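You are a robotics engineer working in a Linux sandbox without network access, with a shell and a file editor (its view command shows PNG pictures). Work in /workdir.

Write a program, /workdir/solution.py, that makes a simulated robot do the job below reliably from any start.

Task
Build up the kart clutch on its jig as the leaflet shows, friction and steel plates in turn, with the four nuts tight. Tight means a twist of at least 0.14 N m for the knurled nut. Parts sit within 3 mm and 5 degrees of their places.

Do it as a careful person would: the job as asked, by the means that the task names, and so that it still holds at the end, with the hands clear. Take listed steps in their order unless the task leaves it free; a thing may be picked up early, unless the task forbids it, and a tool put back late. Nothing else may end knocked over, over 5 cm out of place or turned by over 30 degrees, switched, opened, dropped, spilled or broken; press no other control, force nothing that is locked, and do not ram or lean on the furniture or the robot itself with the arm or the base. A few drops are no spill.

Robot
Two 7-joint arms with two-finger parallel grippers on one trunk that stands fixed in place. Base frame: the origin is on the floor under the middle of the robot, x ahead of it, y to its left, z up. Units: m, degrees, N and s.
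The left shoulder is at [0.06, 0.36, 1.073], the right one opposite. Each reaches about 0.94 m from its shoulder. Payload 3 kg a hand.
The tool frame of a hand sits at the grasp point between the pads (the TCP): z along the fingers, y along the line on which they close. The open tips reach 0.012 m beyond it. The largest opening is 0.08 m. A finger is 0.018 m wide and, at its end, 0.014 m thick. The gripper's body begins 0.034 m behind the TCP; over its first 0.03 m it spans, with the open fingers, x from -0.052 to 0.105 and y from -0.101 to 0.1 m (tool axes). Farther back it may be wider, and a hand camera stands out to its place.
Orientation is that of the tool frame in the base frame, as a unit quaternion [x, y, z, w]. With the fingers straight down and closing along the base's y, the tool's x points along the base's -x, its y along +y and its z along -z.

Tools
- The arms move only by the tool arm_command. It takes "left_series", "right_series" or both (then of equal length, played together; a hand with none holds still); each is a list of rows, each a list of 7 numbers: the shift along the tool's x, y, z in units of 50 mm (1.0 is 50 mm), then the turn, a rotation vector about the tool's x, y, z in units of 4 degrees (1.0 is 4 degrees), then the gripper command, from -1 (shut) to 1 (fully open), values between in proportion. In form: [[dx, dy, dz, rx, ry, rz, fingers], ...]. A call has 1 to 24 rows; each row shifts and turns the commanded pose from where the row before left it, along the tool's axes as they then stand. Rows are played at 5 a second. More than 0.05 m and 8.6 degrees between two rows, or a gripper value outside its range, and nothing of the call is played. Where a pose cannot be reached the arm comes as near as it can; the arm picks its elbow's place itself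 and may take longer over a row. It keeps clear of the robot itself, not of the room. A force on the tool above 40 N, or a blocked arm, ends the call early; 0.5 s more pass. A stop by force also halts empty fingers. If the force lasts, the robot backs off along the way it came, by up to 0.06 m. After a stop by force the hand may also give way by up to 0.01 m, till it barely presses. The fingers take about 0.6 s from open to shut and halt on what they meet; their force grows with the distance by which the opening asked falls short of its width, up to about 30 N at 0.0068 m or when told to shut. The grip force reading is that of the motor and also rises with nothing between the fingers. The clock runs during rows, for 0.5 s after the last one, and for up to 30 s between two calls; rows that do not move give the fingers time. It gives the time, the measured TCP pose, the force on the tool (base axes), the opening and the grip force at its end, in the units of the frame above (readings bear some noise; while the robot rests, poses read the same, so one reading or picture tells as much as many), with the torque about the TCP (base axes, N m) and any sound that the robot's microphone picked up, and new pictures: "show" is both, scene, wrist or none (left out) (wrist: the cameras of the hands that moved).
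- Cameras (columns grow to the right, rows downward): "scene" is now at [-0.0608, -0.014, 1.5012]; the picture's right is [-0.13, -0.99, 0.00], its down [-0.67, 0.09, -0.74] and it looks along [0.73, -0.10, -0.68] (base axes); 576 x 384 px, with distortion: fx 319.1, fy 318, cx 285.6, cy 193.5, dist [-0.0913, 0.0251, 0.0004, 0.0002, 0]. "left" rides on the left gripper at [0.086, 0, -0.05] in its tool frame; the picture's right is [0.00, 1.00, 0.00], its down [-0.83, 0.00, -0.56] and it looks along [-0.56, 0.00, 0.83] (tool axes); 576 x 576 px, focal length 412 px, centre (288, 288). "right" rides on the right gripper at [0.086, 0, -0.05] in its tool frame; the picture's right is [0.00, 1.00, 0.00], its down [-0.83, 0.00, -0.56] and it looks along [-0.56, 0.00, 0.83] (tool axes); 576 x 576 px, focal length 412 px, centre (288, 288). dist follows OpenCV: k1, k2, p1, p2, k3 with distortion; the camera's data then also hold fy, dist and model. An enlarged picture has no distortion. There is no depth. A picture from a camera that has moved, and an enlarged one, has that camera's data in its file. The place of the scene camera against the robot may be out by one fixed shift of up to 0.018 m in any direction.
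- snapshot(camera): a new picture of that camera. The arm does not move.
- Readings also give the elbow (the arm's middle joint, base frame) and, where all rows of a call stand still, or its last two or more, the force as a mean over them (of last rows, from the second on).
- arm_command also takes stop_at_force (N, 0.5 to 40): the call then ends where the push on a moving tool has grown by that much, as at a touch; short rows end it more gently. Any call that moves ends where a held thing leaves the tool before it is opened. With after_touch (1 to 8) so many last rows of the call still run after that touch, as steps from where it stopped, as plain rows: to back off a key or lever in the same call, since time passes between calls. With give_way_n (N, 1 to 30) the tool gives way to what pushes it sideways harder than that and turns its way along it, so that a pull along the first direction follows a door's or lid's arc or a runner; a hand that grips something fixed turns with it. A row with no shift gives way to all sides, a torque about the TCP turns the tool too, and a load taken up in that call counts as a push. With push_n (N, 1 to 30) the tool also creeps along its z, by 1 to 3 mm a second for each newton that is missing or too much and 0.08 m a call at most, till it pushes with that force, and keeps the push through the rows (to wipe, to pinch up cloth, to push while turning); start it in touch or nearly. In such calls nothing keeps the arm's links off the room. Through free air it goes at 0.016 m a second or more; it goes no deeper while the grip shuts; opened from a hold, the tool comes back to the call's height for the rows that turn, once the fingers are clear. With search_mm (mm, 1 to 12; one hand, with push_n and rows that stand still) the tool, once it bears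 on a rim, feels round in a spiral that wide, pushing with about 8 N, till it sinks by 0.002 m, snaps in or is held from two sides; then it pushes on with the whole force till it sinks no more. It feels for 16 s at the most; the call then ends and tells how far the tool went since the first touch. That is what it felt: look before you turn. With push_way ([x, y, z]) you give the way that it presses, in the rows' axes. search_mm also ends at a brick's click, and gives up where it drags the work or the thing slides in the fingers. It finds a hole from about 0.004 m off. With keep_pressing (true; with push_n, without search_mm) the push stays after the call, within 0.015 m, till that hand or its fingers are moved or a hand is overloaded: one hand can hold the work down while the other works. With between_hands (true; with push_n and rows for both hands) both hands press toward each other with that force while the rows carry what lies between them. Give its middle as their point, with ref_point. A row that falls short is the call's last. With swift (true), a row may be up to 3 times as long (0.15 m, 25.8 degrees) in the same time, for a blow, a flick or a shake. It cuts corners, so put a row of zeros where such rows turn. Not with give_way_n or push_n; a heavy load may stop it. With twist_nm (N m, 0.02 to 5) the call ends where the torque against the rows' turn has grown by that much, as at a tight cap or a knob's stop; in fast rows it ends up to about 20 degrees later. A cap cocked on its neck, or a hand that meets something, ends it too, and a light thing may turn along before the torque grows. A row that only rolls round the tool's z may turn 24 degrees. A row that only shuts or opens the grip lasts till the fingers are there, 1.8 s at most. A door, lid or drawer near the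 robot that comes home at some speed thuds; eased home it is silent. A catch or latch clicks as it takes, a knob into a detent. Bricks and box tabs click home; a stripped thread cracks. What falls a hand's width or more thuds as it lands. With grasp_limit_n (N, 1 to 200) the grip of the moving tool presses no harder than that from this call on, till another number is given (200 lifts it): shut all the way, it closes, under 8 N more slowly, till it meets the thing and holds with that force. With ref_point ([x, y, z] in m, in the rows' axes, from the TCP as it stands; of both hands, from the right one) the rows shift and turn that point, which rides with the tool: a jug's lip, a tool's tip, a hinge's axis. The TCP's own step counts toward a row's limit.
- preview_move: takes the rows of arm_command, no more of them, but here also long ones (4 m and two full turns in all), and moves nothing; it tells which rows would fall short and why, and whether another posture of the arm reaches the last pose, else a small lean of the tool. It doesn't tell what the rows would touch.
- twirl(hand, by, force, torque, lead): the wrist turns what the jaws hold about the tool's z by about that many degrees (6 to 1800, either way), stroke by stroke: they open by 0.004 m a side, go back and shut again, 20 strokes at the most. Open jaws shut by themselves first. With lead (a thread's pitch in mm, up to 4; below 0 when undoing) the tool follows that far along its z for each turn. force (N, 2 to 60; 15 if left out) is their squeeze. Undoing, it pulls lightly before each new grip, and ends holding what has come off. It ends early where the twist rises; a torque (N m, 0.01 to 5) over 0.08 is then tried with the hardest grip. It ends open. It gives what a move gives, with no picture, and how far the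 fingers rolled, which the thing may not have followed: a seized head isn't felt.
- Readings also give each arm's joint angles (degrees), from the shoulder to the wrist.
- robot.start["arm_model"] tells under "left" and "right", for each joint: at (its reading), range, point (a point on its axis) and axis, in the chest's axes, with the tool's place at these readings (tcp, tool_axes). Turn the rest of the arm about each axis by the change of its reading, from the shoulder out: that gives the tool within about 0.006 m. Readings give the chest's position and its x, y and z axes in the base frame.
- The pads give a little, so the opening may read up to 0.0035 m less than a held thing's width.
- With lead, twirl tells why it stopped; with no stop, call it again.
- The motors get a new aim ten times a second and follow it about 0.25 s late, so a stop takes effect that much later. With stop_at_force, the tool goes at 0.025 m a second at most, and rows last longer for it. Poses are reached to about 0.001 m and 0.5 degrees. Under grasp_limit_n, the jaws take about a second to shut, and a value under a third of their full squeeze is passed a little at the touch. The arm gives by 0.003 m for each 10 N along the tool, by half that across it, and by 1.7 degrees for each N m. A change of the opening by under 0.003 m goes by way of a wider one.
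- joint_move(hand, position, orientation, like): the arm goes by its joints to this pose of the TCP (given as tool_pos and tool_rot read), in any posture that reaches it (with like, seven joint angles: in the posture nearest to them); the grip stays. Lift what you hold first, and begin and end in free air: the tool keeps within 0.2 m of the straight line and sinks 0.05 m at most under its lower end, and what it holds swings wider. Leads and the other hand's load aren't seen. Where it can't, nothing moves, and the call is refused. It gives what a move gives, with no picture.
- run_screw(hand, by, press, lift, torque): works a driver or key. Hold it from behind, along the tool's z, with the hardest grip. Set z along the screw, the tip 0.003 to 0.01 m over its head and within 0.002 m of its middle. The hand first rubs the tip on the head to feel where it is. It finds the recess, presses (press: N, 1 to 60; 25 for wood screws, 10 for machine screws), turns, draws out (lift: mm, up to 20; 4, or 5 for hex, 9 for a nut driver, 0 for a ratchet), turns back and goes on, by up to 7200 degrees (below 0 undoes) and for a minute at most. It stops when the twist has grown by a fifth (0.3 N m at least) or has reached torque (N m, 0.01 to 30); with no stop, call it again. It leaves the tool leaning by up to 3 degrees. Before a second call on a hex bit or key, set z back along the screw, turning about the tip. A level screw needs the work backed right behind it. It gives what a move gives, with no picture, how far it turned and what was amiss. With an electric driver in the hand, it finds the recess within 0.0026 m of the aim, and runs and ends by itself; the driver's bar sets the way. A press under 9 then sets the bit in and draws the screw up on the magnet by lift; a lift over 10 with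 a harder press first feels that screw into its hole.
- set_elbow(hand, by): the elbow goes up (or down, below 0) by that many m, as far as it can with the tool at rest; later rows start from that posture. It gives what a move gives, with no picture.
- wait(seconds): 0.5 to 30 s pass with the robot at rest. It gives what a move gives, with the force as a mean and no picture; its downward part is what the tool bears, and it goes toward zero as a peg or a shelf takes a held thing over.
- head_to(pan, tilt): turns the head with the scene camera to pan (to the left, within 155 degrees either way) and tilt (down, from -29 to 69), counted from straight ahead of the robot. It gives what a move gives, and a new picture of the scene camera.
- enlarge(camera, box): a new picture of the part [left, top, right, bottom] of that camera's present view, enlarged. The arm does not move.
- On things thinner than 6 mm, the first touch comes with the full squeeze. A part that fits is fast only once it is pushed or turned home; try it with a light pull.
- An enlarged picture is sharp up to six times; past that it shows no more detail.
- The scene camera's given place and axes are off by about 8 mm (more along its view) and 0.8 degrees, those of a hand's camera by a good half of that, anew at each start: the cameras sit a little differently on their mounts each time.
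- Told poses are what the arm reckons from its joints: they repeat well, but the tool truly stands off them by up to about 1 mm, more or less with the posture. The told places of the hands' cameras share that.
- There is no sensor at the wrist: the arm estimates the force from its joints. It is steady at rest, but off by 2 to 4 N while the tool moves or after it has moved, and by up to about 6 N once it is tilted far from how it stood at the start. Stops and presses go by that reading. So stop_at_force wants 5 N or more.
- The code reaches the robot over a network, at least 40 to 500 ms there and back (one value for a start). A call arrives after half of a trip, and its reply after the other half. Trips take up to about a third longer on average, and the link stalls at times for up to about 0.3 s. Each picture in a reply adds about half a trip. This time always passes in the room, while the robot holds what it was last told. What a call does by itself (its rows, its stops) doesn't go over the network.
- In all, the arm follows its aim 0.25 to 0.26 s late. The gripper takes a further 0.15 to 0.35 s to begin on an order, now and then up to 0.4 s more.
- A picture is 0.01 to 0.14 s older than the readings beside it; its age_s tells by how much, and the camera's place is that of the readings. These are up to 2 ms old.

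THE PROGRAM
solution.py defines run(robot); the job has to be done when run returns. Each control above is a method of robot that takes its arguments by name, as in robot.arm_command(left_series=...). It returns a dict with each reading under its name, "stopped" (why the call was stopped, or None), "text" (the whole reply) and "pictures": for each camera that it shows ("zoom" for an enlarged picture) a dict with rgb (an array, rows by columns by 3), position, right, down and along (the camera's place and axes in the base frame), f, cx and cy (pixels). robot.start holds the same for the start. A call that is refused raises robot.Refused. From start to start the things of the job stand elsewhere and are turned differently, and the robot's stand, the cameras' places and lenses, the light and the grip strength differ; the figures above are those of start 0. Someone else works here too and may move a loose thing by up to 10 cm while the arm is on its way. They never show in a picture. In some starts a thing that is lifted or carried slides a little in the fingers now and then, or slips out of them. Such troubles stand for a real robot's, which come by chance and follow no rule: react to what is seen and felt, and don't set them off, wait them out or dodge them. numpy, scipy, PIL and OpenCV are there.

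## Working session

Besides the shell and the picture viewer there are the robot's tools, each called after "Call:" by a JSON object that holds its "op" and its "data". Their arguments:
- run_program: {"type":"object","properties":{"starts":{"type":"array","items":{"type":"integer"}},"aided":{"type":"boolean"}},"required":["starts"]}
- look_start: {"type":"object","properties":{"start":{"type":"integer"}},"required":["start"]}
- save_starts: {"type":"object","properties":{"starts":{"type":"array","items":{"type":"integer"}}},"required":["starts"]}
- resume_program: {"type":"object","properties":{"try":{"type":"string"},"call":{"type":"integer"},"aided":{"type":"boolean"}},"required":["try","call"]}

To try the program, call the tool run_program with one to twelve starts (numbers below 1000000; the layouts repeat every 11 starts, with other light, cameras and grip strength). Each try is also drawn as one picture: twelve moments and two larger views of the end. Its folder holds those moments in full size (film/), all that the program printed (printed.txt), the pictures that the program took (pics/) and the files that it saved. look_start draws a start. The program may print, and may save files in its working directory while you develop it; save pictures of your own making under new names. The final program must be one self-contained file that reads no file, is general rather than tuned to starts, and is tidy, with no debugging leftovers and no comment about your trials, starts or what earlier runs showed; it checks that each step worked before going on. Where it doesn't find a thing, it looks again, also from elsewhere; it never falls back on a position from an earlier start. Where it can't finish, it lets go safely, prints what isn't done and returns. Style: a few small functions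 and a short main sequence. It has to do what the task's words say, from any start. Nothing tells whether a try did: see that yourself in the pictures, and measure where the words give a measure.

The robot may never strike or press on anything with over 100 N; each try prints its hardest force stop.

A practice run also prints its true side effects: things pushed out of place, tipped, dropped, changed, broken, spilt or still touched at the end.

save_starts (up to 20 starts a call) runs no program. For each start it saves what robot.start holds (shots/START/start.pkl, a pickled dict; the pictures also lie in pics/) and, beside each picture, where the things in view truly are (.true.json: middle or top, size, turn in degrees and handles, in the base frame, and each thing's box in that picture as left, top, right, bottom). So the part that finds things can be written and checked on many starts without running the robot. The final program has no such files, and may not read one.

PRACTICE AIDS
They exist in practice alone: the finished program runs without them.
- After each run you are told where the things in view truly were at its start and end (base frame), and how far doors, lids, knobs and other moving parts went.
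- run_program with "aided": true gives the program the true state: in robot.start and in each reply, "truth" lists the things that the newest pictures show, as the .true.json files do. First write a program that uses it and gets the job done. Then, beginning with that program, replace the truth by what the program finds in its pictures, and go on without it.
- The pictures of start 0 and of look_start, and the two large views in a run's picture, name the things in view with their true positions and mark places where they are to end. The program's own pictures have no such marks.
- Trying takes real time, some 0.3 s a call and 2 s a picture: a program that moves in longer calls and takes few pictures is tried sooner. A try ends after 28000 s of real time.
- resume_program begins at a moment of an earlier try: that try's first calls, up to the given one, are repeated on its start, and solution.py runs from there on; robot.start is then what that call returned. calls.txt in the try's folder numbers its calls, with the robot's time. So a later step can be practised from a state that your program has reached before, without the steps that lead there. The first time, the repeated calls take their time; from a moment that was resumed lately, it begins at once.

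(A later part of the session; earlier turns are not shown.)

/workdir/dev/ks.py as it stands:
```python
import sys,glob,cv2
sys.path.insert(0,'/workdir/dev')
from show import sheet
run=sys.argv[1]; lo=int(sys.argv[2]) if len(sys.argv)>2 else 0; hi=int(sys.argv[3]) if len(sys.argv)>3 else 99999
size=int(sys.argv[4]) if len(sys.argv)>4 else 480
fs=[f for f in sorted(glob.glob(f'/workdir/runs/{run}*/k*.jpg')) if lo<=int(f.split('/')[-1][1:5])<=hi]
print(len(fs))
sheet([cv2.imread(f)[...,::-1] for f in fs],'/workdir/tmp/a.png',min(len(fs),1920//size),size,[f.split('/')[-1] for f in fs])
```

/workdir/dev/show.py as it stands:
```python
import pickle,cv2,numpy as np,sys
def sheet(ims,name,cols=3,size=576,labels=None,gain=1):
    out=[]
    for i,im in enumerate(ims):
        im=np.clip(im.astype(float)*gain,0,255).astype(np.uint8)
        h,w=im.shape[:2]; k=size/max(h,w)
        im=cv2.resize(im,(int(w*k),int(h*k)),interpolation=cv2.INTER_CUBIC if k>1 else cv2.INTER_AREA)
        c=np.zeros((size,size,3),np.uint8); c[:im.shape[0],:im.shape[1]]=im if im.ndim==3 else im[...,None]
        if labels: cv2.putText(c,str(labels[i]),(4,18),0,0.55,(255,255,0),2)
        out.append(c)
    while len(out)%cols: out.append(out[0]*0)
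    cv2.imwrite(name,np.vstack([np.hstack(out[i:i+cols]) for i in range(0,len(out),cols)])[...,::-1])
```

Call:
{"op": "run_program", "data": {"starts": [1,3,7,9], "aided": true}}

```text
start 1: the program ran to its end; ended at 656 s after 286 calls; force stops 0; side effects: wj lined on the floor; picture: runs/019_start1/film.png
truly, at the start (base frame, m): bronze sleeve middle [0.756, -0.087, 0.749], turned -73.0 degrees; clutch basket middle [0.87, -0.35, 0.763], turned -84.0 degrees; thrust washer middle [0.732, -0.291, 0.75], turned -90.0 degrees; clutch hub middle [0.865, -0.579, 0.77], turned -93.0 degrees; friction plate middle [0.689, 0.057, 0.754], turned -77.0 degrees; steel plate middle [0.683, -0.403, 0.753], turned -82.0 degrees; friction plate middle [0.654, 0.213, 0.754], turned -77.0 degrees; steel plate middle [0.706, -0.562, 0.753], turned -82.0 degrees; friction plate middle [0.845, 0.188, 0.754], turned -88.0 degrees; pusher middle [0.723, -0.135, 0.758], turned -90.0 degrees; release bearing middle [0.743, -0.225, 0.744], turned -67.0 degrees; pressure plate middle [0.851, 0.028, 0.76], turned -88.0 degrees; clutch spring middle [0.724, -0.042, 0.754], turned -66.0 degrees; clutch spring middle [0.67, -0.117, 0.754], turned -107.0 degrees; clutch spring middle [0.71, -0.086, 0.754], turned -81.0 degrees; clutch spring middle [0.651, -0.158, 0.754], turned -99.0 degrees
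truly, at the end (base frame, m): clutch basket middle [0.835, -0.17, 0.785], turned -47.0 degrees; clutch hub middle [0.835, -0.171, 0.813], turned -1.0 degrees; friction plate middle [0.835, -0.17, 0.789], turned -92.0 degrees; steel plate middle [0.836, -0.17, 0.791], turned -91.0 degrees; friction plate middle [-0.059, -0.533, 0.002], turned 129.0 degrees; steel plate middle [0.835, -0.17, 0.797], turned -90.0 degrees; friction plate middle [0.835, -0.17, 0.794], turned -92.0 degrees; pusher middle [0.723, -0.135, 0.758], turned -90.0 degrees; release bearing middle [0.695, -0.23, 0.744], turned -66.0 degrees; pressure plate middle [0.851, 0.028, 0.76], turned -88.0 degrees; clutch spring middle [0.724, -0.042, 0.754], turned -66.0 degrees; clutch spring middle [0.67, -0.117, 0.754], turned -107.0 degrees; clutch spring middle [0.71, -0.086, 0.754], turned -81.0 degrees; clutch spring middle [0.651, -0.158, 0.754], turned -99.0 degrees; knurled nut middle [0.613, -0.105, 0.745], turned -82.0 degrees; knurled nut middle [0.615, -0.061, 0.745], turned -67.0 degrees
'earing', 695, -229, 0.63), ('spring', 725, -41, 0.6), ('pusher', 723, -134, 0.58)]
[259 565s w747] TEXT arm_command angles: [26.1, 67.4, 23.7, 23.0, -13.5, 96.9, 52.5] | right_elbow: [0.333, -0.1889, 1.125] | right hand out of reach, approached as far as the arm can: row 4 (row 4: the arm is stretched; short by 0.006 m
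the right arm fell short; looking again
[259 565s w747] SETBACK
[265 574s w768] survey 19 [('ed nut', 614, -104, 0.78), ('ed nut', 609, -308, 0.76), (' plate', 851, 29, 0.61), ('ed nut', 616, -60, 0.75), ('spring', 652, -157, 0.67), ('ed nut', 644, -240, 0.67), ('spring', 670, -117, 0.66), ('spring', 711, -85, 0.66), ('spring', 725, -41, 0.63), ('earing', 695, -229, 0.62), ('pusher', 723, -134, 0.6)]
[271 595s w794] survey 19 [('ed nut', 614, -103, 0.78), ('ed nut', 609, -308, 0.77), (' plate', 851, 29, 0.6), ('ed nut', 616, -60, 0.75), ('spring', 652, -157, 0.69), ('spring', 670, -116, 0.67), ('ed nut', 644, -239, 0.66), ('spring', 711, -85, 0.64), ('earing', 695, -229, 0.62), ('spring', 724, -40, 0.6), ('pusher', 723, -134, 0.59)]
[272 609s w804] TEXT arm_command ngles: [25.5, 63.9, 21.5, 29.3, -11.0, 94.2, 52.6] | right_elbow: [0.334, -0.1959, 1.1431] | right hand out of reach, approached as far as the arm can: row 4 (row 4: the arm is stretched; short by 0.008 m
the right arm fell short; looking again
[272 609s w804] SETBACK
[278 618s w826] survey 19 [('ed nut', 614, -104, 0.79), ('ed nut', 609, -308, 0.77), (' plate', 851, 30, 0.61), ('ed nut', 616, -60, 0.75), ('spring', 652, -157, 0.7), ('ed nut', 644, -240, 0.67), ('spring', 711, -85, 0.67), ('spring', 670, -116, 0.66), ('spring', 725, -41, 0.62), ('pusher', 723, -134, 0.61), ('earing', 695, -229, 0.6)]
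[284 639s w854] survey 19 [('ed nut', 614, -104, 0.78), (' plate', 851, 30, 0.61), ('ed nut', 609, -308, 0.75), ('ed nut', 616, -60, 0.75), ('spring', 652, -157, 0.67), ('ed nut', 644, -239, 0.66), ('spring', 670, -116, 0.65), ('spring', 725, -41, 0.63), ('earing', 695, -229, 0.63), ('spring', 711, -85, 0.62), ('pusher', 723, -134, 0.6)]
[285 652s w864] TEXT arm_command ngles: [26.3, 65.2, 19.6, 26.4, -9.0, 95.2, 51.9] | right_elbow: [0.3341, -0.1941, 1.1351] | right hand out of reach, approached as far as the arm can: row 4 (row 4: the arm is stretched; short by 0.005 m
Stopped, as the right arm fell short. Not done: friction plate, pusher, release bearing, pressure plate, clutch spring, clutch spring, clutch spring, clutch spring, knurled nut, knurled nut, knurled nut, knurled nut

start 3: the program ran to its end; ended at 1263 s after 558 calls; force stops 0; side effects: none; picture: runs/019_start3/film.png
truly, at the start (base frame, m): bronze sleeve middle [0.862, -0.079, 0.749], turned -98.0 degrees; clutch basket middle [0.856, -0.327, 0.763], turned -121.0 degrees; thrust washer middle [0.723, -0.244, 0.75], turned -79.0 degrees; clutch hub middle [0.86, -0.58, 0.77], turned -75.0 degrees; friction plate middle [0.679, 0.044, 0.754], turned -81.0 degrees; steel plate middle [0.647, -0.386, 0.753], turned -87.0 degrees; friction plate middle [0.653, 0.202, 0.754], turned -81.0 degrees; steel plate middle [0.655, -0.545, 0.753], turned -87.0 degrees; friction plate middle [0.82, 0.239, 0.754], turned -82.0 degrees; pusher middle [0.718, -0.107, 0.758], turned -86.0 degrees; release bearing middle [0.788, -0.074, 0.744], turned -59.0 degrees; pressure plate middle [0.843, 0.08, 0.76], turned -82.0 degrees; clutch spring middle [0.717, -0.173, 0.754],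 turned -101.0 degrees; clutch spring middle [0.665, -0.127, 0.754], turned -75.0 degrees; clutch spring middle [0.655, -0.216, 0.754], turned -81.0 degrees; clutch spring middle [0.678, -0.168, 0.754], turned -109.0 degrees
truly, at the end (base frame, m): bronze sleeve middle [0.835, -0.17, 0.771], turned 176.0 degrees; clutch basket middle [0.835, -0.17, 0.785], turned -93.0 degrees; clutch hub middle [0.835, -0.17, 0.813], turned -2.0 degrees; friction plate middle [0.835, -0.17, 0.789], turned -93.0 degrees; friction plate middle [0.835, -0.17, 0.794], turned -93.0 degrees; friction plate middle [0.835, -0.17, 0.799], turned -93.0 degrees; pusher middle [0.835, -0.17, 0.803], turned -104.0 degrees; release bearing middle [0.835, -0.17, 0.809], turned -106.0 degrees; pressure plate middle [0.835, -0.17, 0.809], turned -93.0 degrees; clutch spring middle [0.854, -0.152, 0.82], turned -75.0 degrees; clutch spring middle [0.815, -0.188, 0.82], turned -48.0 degrees; clutch spring middle [0.853, -0.19, 0.82], turned -52.0 degrees; clutch spring middle [0.816, -0.151, 0.82], turned -101.0 degrees; knurled nut middle [0.815, -0.189, 0.839], turned -175.0 degrees; knurled nut middle [0.854, -0.191, 0.839], turned -138.0 degrees; knurled nut middle [0.816, -0.15, 0.839], turned -116.0 degrees
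100s w1962] stroke 1932 [0.97 0.61 0.53] [ 0.1  0.2 -0.1] 25.5
[496 1107s w1989] stroke 2072 [-0.53 -0.39 -0.09] [ 0.5  1.4 -1.6] 25.4
[501 1116s w2024] test 2072 [False, False, False] 20.4
[502 1119s w2039] stroke 2167 [ 0.47 -0.59 -0.14] [-1.3 -1.5 -1.4] 25.4
[507 1127s w2073] test 2167 [True, True, True] 20.2
[508 1130s w2091] stroke 2294 [-0.02 -0.98 -0.04] [-0.4 -1.1 -0.9] 25.4
[510 1136s w2114] stroke 2435 [-0.74  0.   -0.14] [-0.5  0.4 -1.8] 25.5
[514 1141s w2119] seat knurled nut [ 852.98 -190.26  832.84] yaw -2.7 tilt 0.4 q 0.62 [-0.03  0.04 -0.18] [0.62, 0.62] T?
[514 1141s w2119]   again clutch basket [ 834.37 -169.36  761.41] yaw -3.4 tilt 0.1 q 0.71 [ 0.07 -0.4   0.03]
[514 1141s w2119]   again clutch hub [ 834.59 -170.05  781.61] yaw -3.0 tilt 0.1 q 0.62 [ 0.11 -0.08  0.  ]
[514 1141s w2119] CK 19
[514 1141s w2119] PICK knurled nut right lean 0 merit 23.56 yaws 15 42
[517 1148s w2127] hover knurled nut [ 598.92 -148.72  739.22] yaw 15.0 tilt 0.0 q 0.68 [ 0.3  -0.09 -0.  ] T?
[520 1155s w2134] shut 20.2 44.6 [ 0.18 -0.48  0.18] [ 0.7  0.2 -0.4]
[523 1160s w2143] in hand knurled nut [ 815.55 -150.29  855.42] yaw 41.5 tilt 1.0 q 0.60 [-0.13  0.19  0.2 ] [-0.75 -0.19 -0.  ] T?
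[525 1164s w2151] lowered [-0.06 -0.28  0.51] [-0.6 -0.7  0.8]
[526 1166s w2166] stroke 123 [ 0.31 -0.19 -2.09] [ 0.9  0.3 -1.3] 25.2
[528 1175s w2201] stroke 412 [ 0.31  0.01 -0.29] [0.5 0.2 0.7] 25.7
[530 1184s w2242] stroke 700 [ 0.21  0.21 -0.39] [ 0.4 -0.2  0.4] 25.4
[532 1192s w2278] stroke 989 [-0.09 -0.29 -0.08] [ 0.1  0.9 -1.4] 25.1
[534 1200s w2312] stroke 1277 [-0.19  0.11 -0.28] [-0.1  0.7 -0.1] 25.4
[536 1209s w2350] stroke 1566 [ 0.31  0.31 -0.78] [-1.2 -0.1  0.7] 25.4
[538 1217s w2389] stroke 1854 [-0.09 -0.39 -0.58] [ 0.4  0.7 -0.3] 25.7
[540 1225s w2426] stroke 2143 [ 0.01 -0.29 -0.48] [ 0.1  0.5 -1.6] 25.4
[545 1235s w2465] test 2143 [False, False, False] 20.4
[546 1239s w2488] stroke 2386 [-0.29  0.71  0.07] [0.1 1.4 0.5] 25.9
[551 1248s w2531] test 2386 [True, True, True] 20.2
[552 1253s w2552] stroke 2661 [0.01 0.51 0.17] [-2.3 -0.3  0.1] 25.9
[556 1257s w2564] seat knurled nut [ 816.   -149.69  832.49] yaw -3.0 tilt 0.5 q 0.66 [-0.18 -0.07 -0.53] [0.66, 0.68] T?
[556 1257s w2564]   again clutch basket [ 834.54 -169.06  761.39] yaw -3.4 tilt 0.1 q 0.71 [ 0.17  0.3  -0.01]
[556 1257s w2564]   again clutch hub [ 834.49 -169.86  781.61] yaw -2.2 tilt 0.1 q 0.65 [-0.1   0.19 -0.  ]
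[556 1257s w2564] CK 20
The clutch is built up and its four nuts are tight.

start 7: the program ran to its end; ended at 1056 s after 566 calls; force stops 0; side effects: none; picture: runs/019_start7/film.png
truly, at the start (base frame, m): bronze sleeve middle [0.747, -0.079, 0.749], turned -84.0 degrees; clutch basket middle [0.889, -0.363, 0.763], turned -103.0 degrees; thrust washer middle [0.72, -0.292, 0.75], turned -113.0 degrees; clutch hub middle [0.878, -0.526, 0.77], turned -112.0 degrees; friction plate middle [0.656, 0.051, 0.754], turned -95.0 degrees; steel plate middle [0.66, -0.415, 0.753], turned -67.0 degrees; friction plate middle [0.669, 0.211, 0.754], turned -95.0 degrees; steel plate middle [0.722, -0.563, 0.753], turned -67.0 degrees; friction plate middle [0.827, 0.142, 0.754], turned -84.0 degrees; pusher middle [0.724, -0.141, 0.758], turned -94.0 degrees; release bearing middle [0.747, -0.194, 0.744], turned -57.0 degrees; pressure plate middle [0.844, -0.017, 0.76], turned -84.0 degrees; clutch spring middle [0.679, -0.07, 0.754], turned -75.0 degrees; clutch spring middle [0.675, -0.13, 0.754], turned -70.0 degrees; clutch spring middle [0.663, -0.2, 0.754], turned -89.0 degrees; clutch spring middle [0.667, -0.271, 0.754], turned -109.0 degrees
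truly, at the end (base frame, m): bronze sleeve middle [0.835, -0.171, 0.771], turned -66.0 degrees; clutch basket middle [0.835, -0.171, 0.785], turned -49.0 degrees; clutch hub middle [0.835, -0.17, 0.813], turned -92.0 degrees; friction plate middle [0.835, -0.17, 0.789], turned -93.0 degrees; friction plate middle [0.835, -0.171, 0.794], turned -138.0 degrees; friction plate middle [0.835, -0.17, 0.799], turned -93.0 degrees; pusher middle [0.835, -0.171, 0.803], turned -111.0 degrees; release bearing middle [0.835, -0.17, 0.809], turned -59.0 degrees; pressure plate middle [0.835, -0.17, 0.809], turned 177.0 degrees; clutch spring middle [0.853, -0.19, 0.82], turned -65.0 degrees; clutch spring middle [0.816, -0.151, 0.82], turned -53.0 degrees; clutch spring middle [0.854, -0.151, 0.82], turned -62.0 degrees; clutch spring middle [0.815, -0.189, 0.82], turned -81.0 degrees; knurled nut middle [0.815, -0.189, 0.839], turned -146.0 degrees; knurled nut middle [0.816, -0.15, 0.839], turned -100.0 degrees; knurled nut middle [0.855, -0.152, 0.839], turned -120.0 degrees
3  0.1] 25.9
[502 915s w1741] stroke 1929 [-0.07 -0.53 -0.35] [ 0.8 -0.7  0.4] 25.4
[504 920s w1761] stroke 2070 [ 0.41  0.26 -0.66] [-1.1 -0.6  0.7] 25.4
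[509 927s w1793] test 2070 [True, False, False] 20.8
[510 929s w1804] stroke 2169 [-0.17 -0.63  0.69] [-0.4 -1.2  0. ] 25.9
[515 936s w1832] test 2169 [False, True, True] 20.5
[516 939s w1846] stroke 2280 [ 0.04  0.07 -0.41] [-0.4 -0.3 -0.4] 25.9
[518 945s w1864] stroke 2421 [ 0.82  0.16 -0.71] [ 1.1 -1.2 -0.4] 25.9
[522 948s w1868] seat knurled nut [ 852.8 -190.4  833.5] yaw -0.6 tilt 0.7 q 0.60 [-0.31 -0.23  0.31] [0.6, 0.61] T?
[522 948s w1868]   again clutch basket [ 834.2  -170.71  761.5 ] yaw -3.7 tilt 0.3 q 0.72 [-0.09 -0.11  0.02]
[522 948s w1869]   again clutch hub [ 833.7  -170.47  781.94] yaw -1.1 tilt 0.2 q 0.38 [-0.16  0.06 -0.  ]
[522 948s w1869] CK 19
[522 948s w1869] PICK knurled nut right lean 0 merit 23.81 yaws 30 44
[525 954s w1874] hover knurled nut [ 602.77 -132.87  739.39] yaw 30.0 tilt 0.0 q 0.61 [-0.49  0.56 -0.  ] T?
[528 959s w1878] shut 20.5 26.1 [-0.27 -0.33 -0.39] [ 0.4 -0.4  0.1]
[531 964s w1884] in hand knurled nut [ 814.94 -150.37  855.19] yaw 43.5 tilt 1.3 q 0.59 [-0.28  0.35  0.09] [-1.22 -0.64 -0.  ] T?
[533 966s w1891] lowered [ 0.18 -0.   -0.09] [1.  0.2 3.9]
[534 969s w1902] stroke 125 [-0.45 -1.05 -1.46] [0.3 0.  1.3] 25.4
[536 977s w1927] stroke 414 [ 0.25  0.15 -0.35] [-0.7  0.4  0.4] 25.7
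[538 984s w1953] stroke 702 [-0.05  0.35 -0.55] [ 1.3 -0.3  0.7] 25.9
[540 992s w1982] stroke 991 [ 0.25 -0.65 -0.75] [-0.8  0.   0.8] 25.4
[542 1000s w2009] stroke 1279 [-0.15  0.15 -0.15] [ 0.2 -0.2 -0.2] 25.7
[544 1008s w2038] stroke 1567 [ 0.25 -0.25 -0.05] [-0.4 -1.3  1. ] 25.4
[546 1016s w2066] stroke 1856 [ 0.15  0.65 -1.15] [ 0.1 -1.6  0.2] 25.9
[548 1023s w2100] stroke 2144 [-0.25  0.15 -0.45] [ 0.  -0.3  0.2] 25.9
[553 1032s w2141] test 2144 [False, False, True] 20.5
[554 1036s w2159] stroke 2399 [-0.15 -0.05 -0.9 ] [-0.3  0.6  0.4] 25.7
[559 1044s w2191] test 2399 [True, True, True] 20.5
[560 1048s w2211] stroke 2667 [-0.35  0.45 -0.  ] [ 1.5  0.  -0.9] 25.7
[564 1051s w2216] seat knurled nut [ 815.35 -150.51  833.09] yaw -1.1 tilt 1.0 q 0.64 [ 0.71  0.14 -0.1 ] [0.52, 0.64] T?
[564 1051s w2216]   again clutch basket [ 834.31 -170.89  761.51] yaw -3.7 tilt 0.2 q 0.70 [ 0.1  -0.18  0.02]
[564 1051s w2217]   again clutch hub [ 834.26 -170.83  781.95] yaw -1.8 tilt 0.2 q 0.57 [ 0.56 -0.36  0.01]
[564 1051s w2217] CK 20
The clutch is built up and its four nuts are tight.

start 9: the program ran to its end; ended at 1133 s after 561 calls; force stops 0; side effects: none; picture: runs/019_start9/film.png
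truly, at the start (base frame, m): bronze sleeve middle [0.755, -0.089, 0.749], turned -96.0 degrees; clutch basket middle [0.811, -0.394, 0.763], turned -86.0 degrees; thrust washer middle [0.724, -0.259, 0.75], turned -87.0 degrees; clutch hub middle [0.819, -0.534, 0.77], turned -91.0 degrees; friction plate middle [0.67, 0.019, 0.754], turned -88.0 degrees; steel plate middle [0.651, -0.384, 0.753], turned -93.0 degrees; friction plate middle [0.665, 0.179, 0.754], turned -88.0 degrees; steel plate middle [0.643, -0.544, 0.753], turned -93.0 degrees; friction plate middle [0.826, 0.167, 0.754], turned -78.0 degrees; pusher middle [0.725, -0.142, 0.758], turned -90.0 degrees; release bearing middle [0.751, -0.192, 0.744], turned -92.0 degrees; pressure plate middle [0.861, 0.01, 0.76], turned -78.0 degrees; clutch spring middle [0.653, -0.101, 0.754], turned -113.0 degrees; clutch spring middle [0.791, -0.267, 0.754], turned -100.0 degrees; clutch spring middle [0.671, -0.168, 0.754], turned -110.0 degrees; clutch spring middle [0.651, -0.27, 0.754], turned -82.0 degrees
truly, at the end (base frame, m): bronze sleeve middle [0.835, -0.17, 0.771], turned -49.0 degrees; clutch basket middle [0.835, -0.17, 0.785], turned -94.0 degrees; clutch hub middle [0.835, -0.17, 0.813], turned -3.0 degrees; friction plate middle [0.835, -0.17, 0.789], turned -94.0 degrees; friction plate middle [0.835, -0.17, 0.794], turned -94.0 degrees; friction plate middle [0.835, -0.17, 0.799], turned -94.0 degrees; pusher middle [0.835, -0.17, 0.803], turned -111.0 degrees; release bearing middle [0.834, -0.17, 0.809], turned -100.0 degrees; pressure plate middle [0.835, -0.17, 0.809], turned 86.0 degrees; clutch spring middle [0.816, -0.151, 0.82], turned -111.0 degrees; clutch spring middle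 [0.815, -0.189, 0.82], turned -88.0 degrees; clutch spring middle [0.855, -0.151, 0.82], turned -83.0 degrees; clutch spring middle [0.853, -0.19, 0.82], turned -55.0 degrees; knurled nut middle [0.853, -0.191, 0.839], turned -119.0 degrees; knurled nut middle [0.814, -0.189, 0.839], turned -175.0 degrees; knurled nut middle [0.817, -0.15, 0.839], turned -69.0 degrees
5
[497 986s w1830] stroke 1874 [0.08 0.03 0.56] [ 0.1 -0.9  0.3] 25.5
[499 992s w1850] stroke 2011 [ 0.98  0.03 -0.47] [ 1.  -1.4  0.1] 25.8
[504 999s w1879] test 2011 [True, False, False] 20.3
[505 1002s w1890] stroke 2103 [-0.52  0.23 -0.21] [ 0.9 -0.5 -0.3] 25.2
[510 1009s w1915] test 2103 [True, True, False] 20.6
[511 1012s w1928] stroke 2213 [-0.82 -1.07 -0.85] [ 1.5 -1.2 -1.3] 26.1
[513 1018s w1947] stroke 2349 [ 0.78 -0.37  0.45] [ 1.3  0.  -0.1] 24.9
[517 1021s w1952] seat knurled nut [ 853.36 -190.2   834.29] yaw -1.4 tilt 0.1 q 0.69 [ 0.15  0.19 -0.1 ] [0.69, 0.69] T?
[517 1021s w1952]   again clutch basket [ 835.07 -169.3   762.73] yaw -3.4 tilt 0.3 q 0.70 [ 0.04  0.17 -0.  ]
[517 1021s w1953]   again clutch hub [ 834.29 -170.46  783.05] yaw -1.7 tilt 0.0 q 0.53 [0.05 0.03 0.  ]
[517 1021s w1953] CK 19
[517 1021s w1953] PICK knurled nut right lean 0 merit 23.44 yaws -15 43
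[520 1026s w1959] hover knurled nut [708.61 -86.96 740.59] yaw -15.0 tilt 0.0 q 0.77 [-0.53  0.3   0.  ] T?
[523 1032s w1964] shut 20.3 31.9 [-1.01 -0.34  0.11] [ 1.5 -0.2  0.2]
[526 1037s w1972] in hand knurled nut [ 815.69 -149.78  855.37] yaw 43.1 tilt 0.7 q 0.70 [-0.06  0.13 -0.02] [-0.71  0.29 -0.  ] T?
[528 1040s w1978] lowered [0.28 0.03 0.09] [1.5 0.5 1.3]
[529 1044s w1990] stroke 124 [-0.73 -1.17 -0.34] [ 0.3 -2.  -0.5] 25.2
[531 1051s w2011] stroke 412 [-0.23 -0.17 -0.24] [ 1.  -0.5 -0.9] 25.5
[533 1059s w2037] stroke 700 [ 0.67  0.53 -0.24] [ 0.2 -0.2  0.3] 25.5
[535 1067s w2066] stroke 989 [-0.33 -0.17 -1.44] [ 0.4 -2.1 -0.9] 25.8
[537 1075s w2096] stroke 1277 [-0.33  0.13  0.36] [ 1.8 -1.2  0.6] 25.5
[539 1083s w2123] stroke 1566 [ 0.47 -0.27 -0.23] [-0.6 -0.7  0. ] 25.5
[541 1091s w2151] stroke 1854 [-0.33  0.23 -1.03] [-0.7 -1.2  0.9] 25.5
[543 1099s w2187] stroke 2143 [ 0.07 -0.17 -0.33] [ 0.7 -2.   1.2] 25.5
[548 1108s w2222] test 2143 [False, False, True] 20.9
[549 1112s w2245] stroke 2396 [0.77 0.53 0.02] [ 0.  -1.7  1. ] 25.5
[554 1120s w2278] test 2396 [True, True, True] 20.6
[555 1124s w2297] stroke 2670 [-0.13  1.13  0.32] [ 2.2 -2.2 -1.1] 25.5
[559 1128s w2302] seat knurled nut [ 816.34 -150.27  834.03] yaw -1.7 tilt 1.2 q 0.78 [ 0.93  0.19 -0.36] [0.68, 0.78] T?
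[559 1128s w2303]   again clutch basket [ 835.11 -169.73  762.77] yaw -3.4 tilt 0.3 q 0.76 [ 0.04 -0.43  0.04]
[559 1128s w2303]   again clutch hub [ 834.48 -170.67  783.05] yaw -2.0 tilt 0.0 q 0.44 [ 0.2  -0.21  0.  ]
[559 1128s w2303] CK 20
The clutch is built up and its four nuts are tight.
```

```bash
cd /workdir && grep -v "again\|survey\|CK" runs/019_start1/printed.txt | cut -c1-230 | head -90
```

```text
[13 20s w23] calibration right [-0.54 -3.25  6.35] [-0.14  0.13  0.  ] [ 776.1  -169.98  750.11] -0.1 [0.1  0.09 0.07 0.15 0.04]
[17 28s w31] jig [ 835.06 -170.22  739.42] -0.1 0.61 [ 835.1  -170.08  739.61]
[27 44s w51] calibration left [ 0.04 -2.24  2.89] [-0.2  -0.86 -0.21] [ 776.69 -170.24  749.85] -0.14 [0.06 0.03 0.04 0.03]
[37 88s w141] hover release bearing [ 742.95 -224.34  739.61] yaw 15.0 tilt 0.0 q 0.74 [-0.59 -0.93 -0.  ] T[743, -225, 740, 748] y-67.0 t0
[40 94s w147] shut 24.9 22.2 [-0.05  0.24 -0.51] [ 0.6  1.6 -0.5]
[43 97s w153] in hand release bearing [ 694.99 -229.68  809.74] yaw 15.0 tilt 0.3 q 0.76 [0.1  0.14 0.32] [ 0.09  0.26 -0.  ] T[695, -229, 810, 818] y-66.0 t0
[45 102s w160] lowered [ 0.89 -0.08  0.41] [ 1.3 -0.5  1.1]
[51 110s w167] hover bronze sleeve [755.49 -86.42 739.61] yaw -30.0 tilt 0.0 q 0.65 [-0.97 -0.75 -0.  ] T[756, -87, 740, 758] y-73.0 t0
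[52 113s w169] line up [ 0.35 -0.84 -0.12]
[56 118s w174] shut 24.4 22.1 [-0.15  0.06  0.28] [ 1.2  1.3 -0.4]
[59 122s w182] in hand bronze sleeve [ 835.01 -170.34  809.25] yaw 14.7 tilt 0.7 q 0.68 [ 0.05  0.1  -0.45] [ 0.49  0.33 -0.  ] T[836, -170, 810, 828] y-24.0 t0
[61 126s w188] lowered [-0.46  0.09 -0.25] [ 0.1 -0.7  1.2]
[65 131s w193] seat bronze sleeve [ 835.28 -170.    761.65] yaw -0.1 tilt 0.3 q 0.64 [0.22 0.22 0.04] [0.64, 0.64] T[835, -170, 762, 780] y-23.0 t0
[67 135s w199] hover clutch basket [ 870.13 -349.9   739.61] yaw -83.5 tilt 0.0 q 0.63 [-0.35 -0.69 -0.  ] T[870, -350, 740, 787] y-84.0 t0
[68 137s w201] line up [-1.01  0.02 -0.01]
[72 142s w206] shut 5.9 22.2 [ 0.19 -0.08  0.29] [ 1.  -0.2  0.1]
[75 146s w214] in hand clutch basket [ 837.43 -171.19  809.57] yaw -45.7 tilt 0.7 q 0.52 [ 0.15 -0.24 -0.54] [ 0.14 -0.18  0.01] T[837, -171, 809, 857] y-46.0 t1
[77 150s w220] lowered [-0.09  0.52 -0.24] [ 0.4  0.7 -3.8]
[81 154s w225] seat clutch basket [ 835.54 -169.77  761.6 ] yaw -1.0 tilt 0.3 q 0.65 [ 0.48  0.45 -0.01] [0.65, 0.64] T[835, -170, 762, 809] y-46.0 t0
[83 157s w228] hover thrust washer [ 731.78 -291.13  748.61] yaw 0.0 tilt 0.0 q 0.71 [-1.2  -1.76 -0.  ] T[732, -291, 749, 752] y-90.0 t0
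[86 164s w235] shut 35.0 21.9 [ 0.21 -0.17  0.08] [-0.7  0.6 -0.1]
[89 167s w241] in hand thrust washer [ 835.45 -170.45  818.62] yaw 14.7 tilt 0.5 q 0.69 [ 0.01 -0.13  0.2 ] [ 0.42 -0.06 -0.  ] T[835, -170, 819, 822] y-75.0 t0
[91 171s w246] lowered [0.5  0.11 0.  ] [-1.  -0.4  0.3]
[95 174s w251] seat thrust washer [ 835.18 -169.93  779.63] yaw -0.1 tilt 0.4 q 0.61 [0.12 0.29 0.02] [0.61, 0.61] T[835, -170, 780, 783] y-75.0 t0
[97 178s w256] hover clutch hub [ 865.33 -578.93  739.61] yaw -93.0 tilt 0.0 q 0.53 [-0.11 -1.11 -0.  ] T[865, -579, 740, 800] y-93.0 t0
[100 186s w263] shut 64.4 21.9 [-0.2   0.38  0.5 ] [ 2.   0.6 -0.8]
[103 191s w272] in hand clutch hub [ 836.96 -169.63  819.25] yaw -0.7 tilt 0.2 q 0.58 [ 0.35  0.53 -0.57] [ 0.02  0.37 -0.3 ] T[837, -170, 820, 880] y-1.0 t0
[105 195s w277] lowered [ 0.16  0.2  -0.76] [ 0.7 -0.5 -3.7]
[109 199s w283] seat clutch hub [ 835.3  -170.08  782.22] yaw -0.3 tilt 0.2 q 0.54 [ 0.24  0.14 -0.39] [0.54, 0.54] T[835, -170, 783, 843] y0.0 t0
[112 204s w290] hover friction plate [689.48  57.09 751.61] yaw 12.6 tilt 0.0 q 0.65 [-0.23 -1.21  0.  ] T[689, 57, 752, 755] y-77.0 t0
[115 214s w301] shut 51.8 0.0 [-0.24 -0.04 -0.82] [ 0.1  1.  -0.6]
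[118 218s w308] in hand friction plate [ 834.97 -170.4   850.33] yaw -1.6 tilt 0.6 q 0.61 [-0.48  0.26 -0.18] [0.23 0.02 0.04] T[835, -170, 850, 855] y-92.0 t0
[120 222s w313] lowered [-0.41  0.4   0.32] [-0.8  0.4  0. ]
[124 226s w322] seat friction plate [ 835.65 -169.53  785.88] yaw -1.6 tilt 0.2 q 0.65 [ 0.21  0.06 -0.63] [0.65, 0.66] T[835, -170, 787, 790] y-91.0 t0
[128 232s w328] hover steel plate [ 682.11 -403.48  751.61] yaw 8.1 tilt 0.0 q 0.63 [-0.76 -1.05 -0.  ] T[683, -403, 752, 754] y-82.0 t0
[131 241s w338] shut 50.7 0.0 [0.01 0.05 0.38] [-0.2  0.2 -0.3]
[134 245s w344] in hand steel plate [ 836.24 -171.48  853.5 ] yaw 0.2 tilt 0.2 q 0.51 [ 0.01 -0.33 -0.21] [0.17 0.11 0.05] T[837, -171, 854, 856] y-90.0 t0
[136 250s w348] lowered [ 0.18 -0.2  -0.31] [ 0.1  0.7 -1.2]
[140 253s w352] seat steel plate [ 835.7  -170.27  789.63] yaw -0.4 tilt 0.4 q 0.64 [ 0.34  0.05 -0.18] [0.64, 0.64] T[836, -170, 790, 792] y-90.0 t0
[144 260s w359] hover friction plate [654.72 213.24 751.61] yaw 12.6 tilt 0.0 q 0.60 [-0.42 -1.16 -0.  ] T[654, 213, 752, 755] y-77.0 t0
[147 270s w367] shut 54.3 0.1 [-0.23  0.48  1.06] [-0.1  1.2  0.5]
[150 275s w375] in hand friction plate [ 682.98 -401.86  851.66] yaw 6.3 tilt 0.3 q 0.64 [ 0.23 -0.08 -0.06] [0.18 0.34 0.05] T[683, -402, 852, 856] y-84.0 t0
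[152 282s w381] lowered [0.03 0.16 0.46] [-0.2  1.5  2.9]
[157 289s w390] TEXT arm_command 1.0, 0.0001, 0.0], [-0.0001, 1.0, -0.0001], [0.0, 0.0001, 1.0]] | head pan, tilt: [-4.2, 41.8] | heard: thud, thud, thud, thud
[164 317s w429] hover friction plate [845.38 188.04 751.61] yaw 2.0 tilt 0.0 q 0.68 [-0.23 -0.72 -0.  ] T[845, 188, 752, 755] y-88.0 t0
[167 327s w439] shut 51.8 0.0 [0.29 0.35 0.37] [-0.2  1.  -1. ]
[170 331s w446] in hand friction plate [690.12  58.37 851.71] yaw 12.1 tilt 0.2 q 0.67 [-0.3   0.38 -0.31] [0.03 0.24 0.06] T[690, 58, 852, 856] y-78.0 t0
[171 336s w452] line up [-0.82  0.18  0.09]
[174 339s w455] lowered [-0.12 -0.22 -0.01] [ 1.1  2.4 -2.5]
[182 355s w468] hover friction plate [689.33  57.47 751.61] yaw 12.3 tilt 0.0 q 0.64 [-0.38 -0.84  0.  ] T[689, 57, 752, 755] y-78.0 t0
[185 365s w476] shut 51.8 0.0 [-0.59 -0.02 -0.12] [ 0.4  1.3 -1.7]
[188 369s w482] in hand friction plate [ 835.43 -169.14  852.45] yaw -2.0 tilt 0.1 q 0.60 [-0.21  0.09  0.24] [ 0.07  0.06 -0.03] T[835, -169, 853, 857] y-92.0 t0
[190 373s w487] lowered [ 0.06 -0.27  0.04] [-0.4  2.1  1.1]
[194 377s w494] seat friction plate [ 835.31 -169.65  791.97] yaw -1.8 tilt 0.3 q 0.62 [-0.07 -0.19 -0.14] [0.62, 0.64] T[835, -170, 792, 796] y-92.0 t0
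[198 383s w500] hover steel plate [ 705.07 -561.59  751.61] yaw 8.2 tilt 0.0 q 0.66 [-0.25 -1.18 -0.  ] T[706, -562, 752, 754] y-82.0 t0
[201 393s w510] shut 51.0 0.0 [-0.16 -0.03  0.28] [1.  1.8 0. ]
[204 398s w515] in hand steel plate [ 835.11 -170.16  850.48] yaw -0.1 tilt 0.1 q 0.56 [ 0.35 -0.09 -0.53] [ 0.27 -0.03  0.2 ] T[835, -170, 851, 853] y-90.0 t0
[205 401s w519] line up [-0.07 -0.83 -0.23]
[208 404s w523] lowered [-0.37 -0.33 -0.53] [ 1.5 -0.2 -1. ]
[212 408s w531] seat steel plate [ 834.87 -170.29  795.03] yaw -0.2 tilt 0.3 q 0.73 [-0.43 -0.03 -0.28] [0.73, 0.73] T[835, -170, 796, 798] y-90.0 t0
[220 433s w567] TEXT arm_command  angles: [23.3, 64.4, 28.3, 29.8, -16.7, 94.3, 53.7] | right_elbow: [0.335, -0.199, 1.144] | right hand out of reach, approached as far as the arm can: row 4 (row 4: the arm is stretched; short by 
[233 480s w638] TEXT arm_command angles: [23.1, 64.8, 29.8, 29.5, -18.1, 94.5, 53.8] | right_elbow: [0.335, -0.198, 1.1429] | right hand out of reach, approached as far as the arm can: row 4 (row 4: the arm is stretched; short by 
[246 523s w696] TEXT arm_command ngles: [24.2, 64.4, 26.2, 29.2, -15.2, 94.5, 53.2] | right_elbow: [0.334, -0.1968, 1.1431] | right hand out of reach, approached as far as the arm can: row 4 (row 4: the arm is stretched; short by 
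[259 565s w747] TEXT arm_command angles: [26.1, 67.4, 23.7, 23.0, -13.5, 96.9, 52.5] | right_elbow: [0.333, -0.1889, 1.125] | right hand out of reach, approached as far as the arm can: row 4 (row 4: the arm is stretched; short by 
[272 609s w804] TEXT arm_command ngles: [25.5, 63.9, 21.5, 29.3, -11.0, 94.2, 52.6] | right_elbow: [0.334, -0.1959, 1.1431] | right hand out of reach, approached as far as the arm can: row 4 (row 4: the arm is stretched; short by 
[285 652s w864] TEXT arm_command ngles: [26.3, 65.2, 19.6, 26.4, -9.0, 95.2, 51.9] | right_elbow: [0.3341, -0.1941, 1.1351] | right hand out of reach, approached as far as the arm can: row 4 (row 4: the arm is stretched; short by 
Stopped, as the right arm fell short. Not done: friction plate, pusher, release bearing, pressure plate, clutch spring, clutch spring, clutch spring, clutch spring, knurled nut, knurled nut, knurled nut, knurled nut
```

View /workdir/runs/019_start1/film.png

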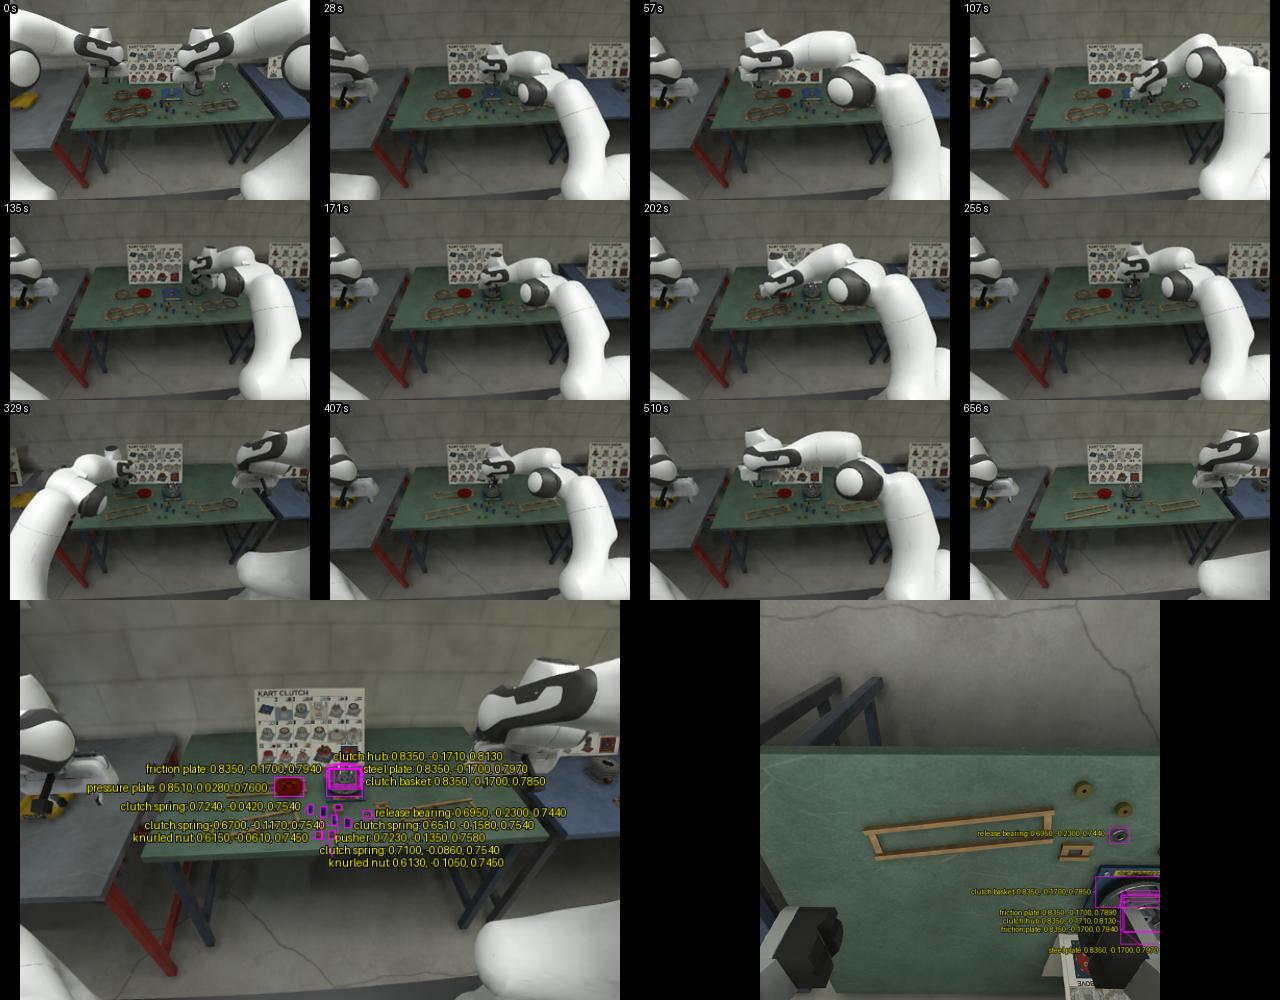

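```bash
cd /workdir && grep -n "^\[1[45][0-9] \|^\[16[0-4] " runs/019_start1/printed.txt | cut -c1-330; sed -n 140,162p runs/019_start1/calls.txt | cut -c1-420; ls runs/019_start1/film
```

```text
57:[140 253s w352] seat steel plate [ 835.7  -170.27  789.63] yaw -0.4 tilt 0.4 q 0.64 [ 0.34  0.05 -0.18] [0.64, 0.64] T[836, -170, 790, 792] y-90.0 t0
58:[140 253s w352]   again clutch basket [ 835.38 -169.47  761.59] yaw -1.9 tilt 0.3 q 0.62 [ 0.18 -0.04  0.01]
59:[140 253s w352]   again clutch hub [ 835.53 -170.4   782.21] yaw 0.0 tilt 0.3 q 0.61 [ 0.17 -0.08 -0.01]
60:[140 253s w352] CK 6
61:[140 253s w353] PICK friction plate right lean 21 merit 20.12 yaws 13 6
62:[144 260s w359] hover friction plate [654.72 213.24 751.61] yaw 12.6 tilt 0.0 q 0.60 [-0.42 -1.16 -0.  ] T[654, 213, 752, 755] y-77.0 t0
63:[147 270s w367] shut 54.3 0.1 [-0.23  0.48  1.06] [-0.1  1.2  0.5]
64:[150 275s w375] in hand friction plate [ 682.98 -401.86  851.66] yaw 6.3 tilt 0.3 q 0.64 [ 0.23 -0.08 -0.06] [0.18 0.34 0.05] T[683, -402, 852, 856] y-84.0 t0
65:[152 282s w381] lowered [0.03 0.16 0.46] [-0.2  1.5  2.9]
67:[154 285s w384] SETBACK
68:[157 289s w390] TEXT arm_command 1.0, 0.0001, 0.0], [-0.0001, 1.0, -0.0001], [0.0, 0.0001, 1.0]] | head pan, tilt: [-4.2, 41.8] | heard: thud, thud, thud, thud
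69:[160 292s w410] survey 19 [('ed nut', 614, -103, 0.78), (' plate', 850, 29, 0.62), ('ed nut', 610, -307, 0.77), ('ed nut', 616, -60, 0.75), (' plate', 705, -560, 0.6), (' plate', 846, 189, 0.54), ('spring', 652, -157, 0.69), ('spring', 671, -116, 0.68), ('spring', 711, -84, 0.67), ('ed nut', 645, -239, 0.67), ('earing', 696, 
70:[161 312s w423] PICK friction plate left lean 14 merit 21.43 yaws 2 12
71:[164 317s w429] hover friction plate [845.38 188.04 751.61] yaw 2.0 tilt 0.0 q 0.68 [-0.23 -0.72 -0.  ] T[845, 188, 752, 755] y-88.0 t0
140 253.4 s enlarge
141 255.2 s arm_command
142 258.0 s arm_command
143 260.0 s arm_command
144 260.1 s enlarge
145 262.9 s arm_command
146 264.2 s arm_command
147 269.8 s arm_command
148 271.4 s arm_command
149 275.4 s arm_command
150 275.5 s enlarge
151 280.5 s arm_command
152 281.8 s arm_command
153 283.4 s arm_command
154 284.6 s arm_command
155 286.6 s arm_command
156 286.7 s snapshot
157 289.4 s arm_command
158 289.4 s snapshot
159 292.1 s arm_command
160 292.2 s snapshot
161 311.9 s arm_command
162 315.1 s arm_command
00_0s.png
01_28s.png
02_57s.png
03_107s.png
04_135s.png
05_171s.png
06_202s.png
07_255s.png
08_329s.png
09_407s.png
10_510s.png
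11_656s.png
```

```bash
cd /workdir && sed -n 66p runs/019_start1/printed.txt; python3 dev/ks.py 019_start1 140 152 640; ls runs/019_start1/pics | sed -n 25,50p; grep -h "PICK\|SETBACK\|looking again\|TEXT\|searched" runs/019_start[379]/printed.txt | grep -v "nut\|spring" | cut -c1-200
```

```text
the friction plate slipped out of the fingers; looking again
3
028_zoom.json
028_zoom.png
031_zoom.json
031_zoom.png
033_zoom.json
033_zoom.png
038_right.json
038_right.png
040_right.json
040_right.png
043_right.json
043_right.png
046_zoom.json
046_zoom.png
053_zoom.json
053_zoom.png
063_zoom.json
063_zoom.png
073_zoom.json
073_zoom.png
080_zoom.json
080_zoom.png
083_zoom.json
083_zoom.png
092_zoom.json
092_zoom.png
[35 70s w126] PICK release bearing right lean 7 merit 22.78 yaws 75 30
[48 125s w175] PICK bronze sleeve right lean 21 merit 15.53 yaws 15 -45
[62 153s w208] PICK bronze sleeve right lean 7 merit 23.09 yaws 45 15
[82 189s w251] PICK clutch basket right lean 0 merit 23.96 yaws -53 -22
[96 214s w285] PICK thrust washer right lean 7 merit 20.72 yaws 15 15
[110 240s w314] PICK clutch hub right lean 18 merit 18.44 yaws -30 45
[124 268s w348] PICK friction plate right lean 7 merit 20.49 yaws 9 0
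[139 300s w388] PICK steel plate right lean 7 merit 20.65 yaws 3 0
[155 334s w422] PICK friction plate right lean 10 merit 16.99 yaws 9 0
[171 368s w464] PICK steel plate right lean 7 merit 20.57 yaws 3 0
[191 413s w509] PICK friction plate left lean 0 merit 24.23 yaws 9 8
[209 455s w557] PICK friction plate right lean 7 merit 20.54 yaws 8 1
[224 488s w607] PICK pusher right lean 4 merit 20.58 yaws 15 0
[244 522s w650] PICK release bearing right lean 4 merit 22.07 yaws 0 0
[261 556s w689] PICK pressure plate left lean 21 merit 20.41 yaws -21 -22
[277 591s w724] PICK pressure plate right lean 7 merit 22.67 yaws 8 0
[35 56s w114] PICK release bearing right lean 0 merit 21.56 yaws 0 0
[48 103s w159] PICK bronze sleeve right lean 7 merit 23.07 yaws 0 15
[68 130s w194] PICK clutch basket right lean 0 merit 23.74 yaws -80 -22
[82 152s w225] PICK thrust washer right lean 7 merit 21.16 yaws 0 15
[99 178s w262] searched [-0.56  0.19 -0.15] [ 0.2 -0.8  2. ]
[103 181s w267] PICK clutch hub right lean 18 merit 16.28 yaws 25 45
[117 203s w298] PICK friction plate right lean 7 merit 20.19 yaws -5 0
[132 230s w332] PICK steel plate right lean 7 merit 20.28 yaws 23 1
[148 257s w361] PICK friction plate right lean 21 merit 17.22 yaws 40 22
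[163 289s w394] PICK friction plate right lean 7 merit 20.28 yaws 22 1
[179 314s w424] PICK steel plate right lean 7 merit 20.15 yaws 23 0
[199 351s w463] PICK friction plate left lean 7 merit 22.42 yaws 6 -6
[215 384s w493] PICK friction plate right lean 7 merit 20.14 yaws -6 0
[234 416s w535] PICK pusher right lean 4 merit 19.75 yaws 15 0
[250 439s w568] PICK release bearing right lean 4 merit 22.21 yaws 0 1
[267 462s w604] PICK pressure plate right lean 21 merit 16.8 yaws 37 -38
[283 489s w642] PICK pressure plate right lean 7 merit 22.58 yaws 22 0
[35 61s w120] PICK release bearing right lean 0 merit 19.35 yaws 0 15
[52 117s w171] PICK bronze sleeve right lean 7 merit 22.83 yaws -30 15
[67 141s w201] PICK clutch basket right lean 0 merit 24.29 yaws -20 -23
[81 163s w231] PICK thrust washer right lean 7 merit 20.96 yaws 15 15
[95 186s w260] PICK clutch hub right lean 7 merit 20.47 yaws -45 45
[109 211s w294] PICK friction plate right lean 7 merit 20.4 yaws 2 0
[126 242s w334] PICK steel plate right lean 7 merit 20.67 yaws -3 0
[146 277s w368] PICK friction plate right lean 10 merit 17.66 yaws 2 -1
[164 310s w401] PICK steel plate right lean 7 merit 20.56 yaws -3 0
[184 350s w443] PICK friction plate left lean 7 merit 22.8 yaws 12 0
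[200 385s w477] PICK friction plate right lean 7 merit 20.41 yaws 0 -1
[215 415s w514] PICK pusher right lean 7 merit 19.82 yaws 15 0
[235 445s w551] PICK release bearing right lean 4 merit 22.3 yaws 15 0
[250 468s w587] PICK pressure plate right lean -35 merit 13.18 yaws -167 -4
[266 506s w648] PICK pressure plate right lean 7 merit 22.71 yaws -4 0
```

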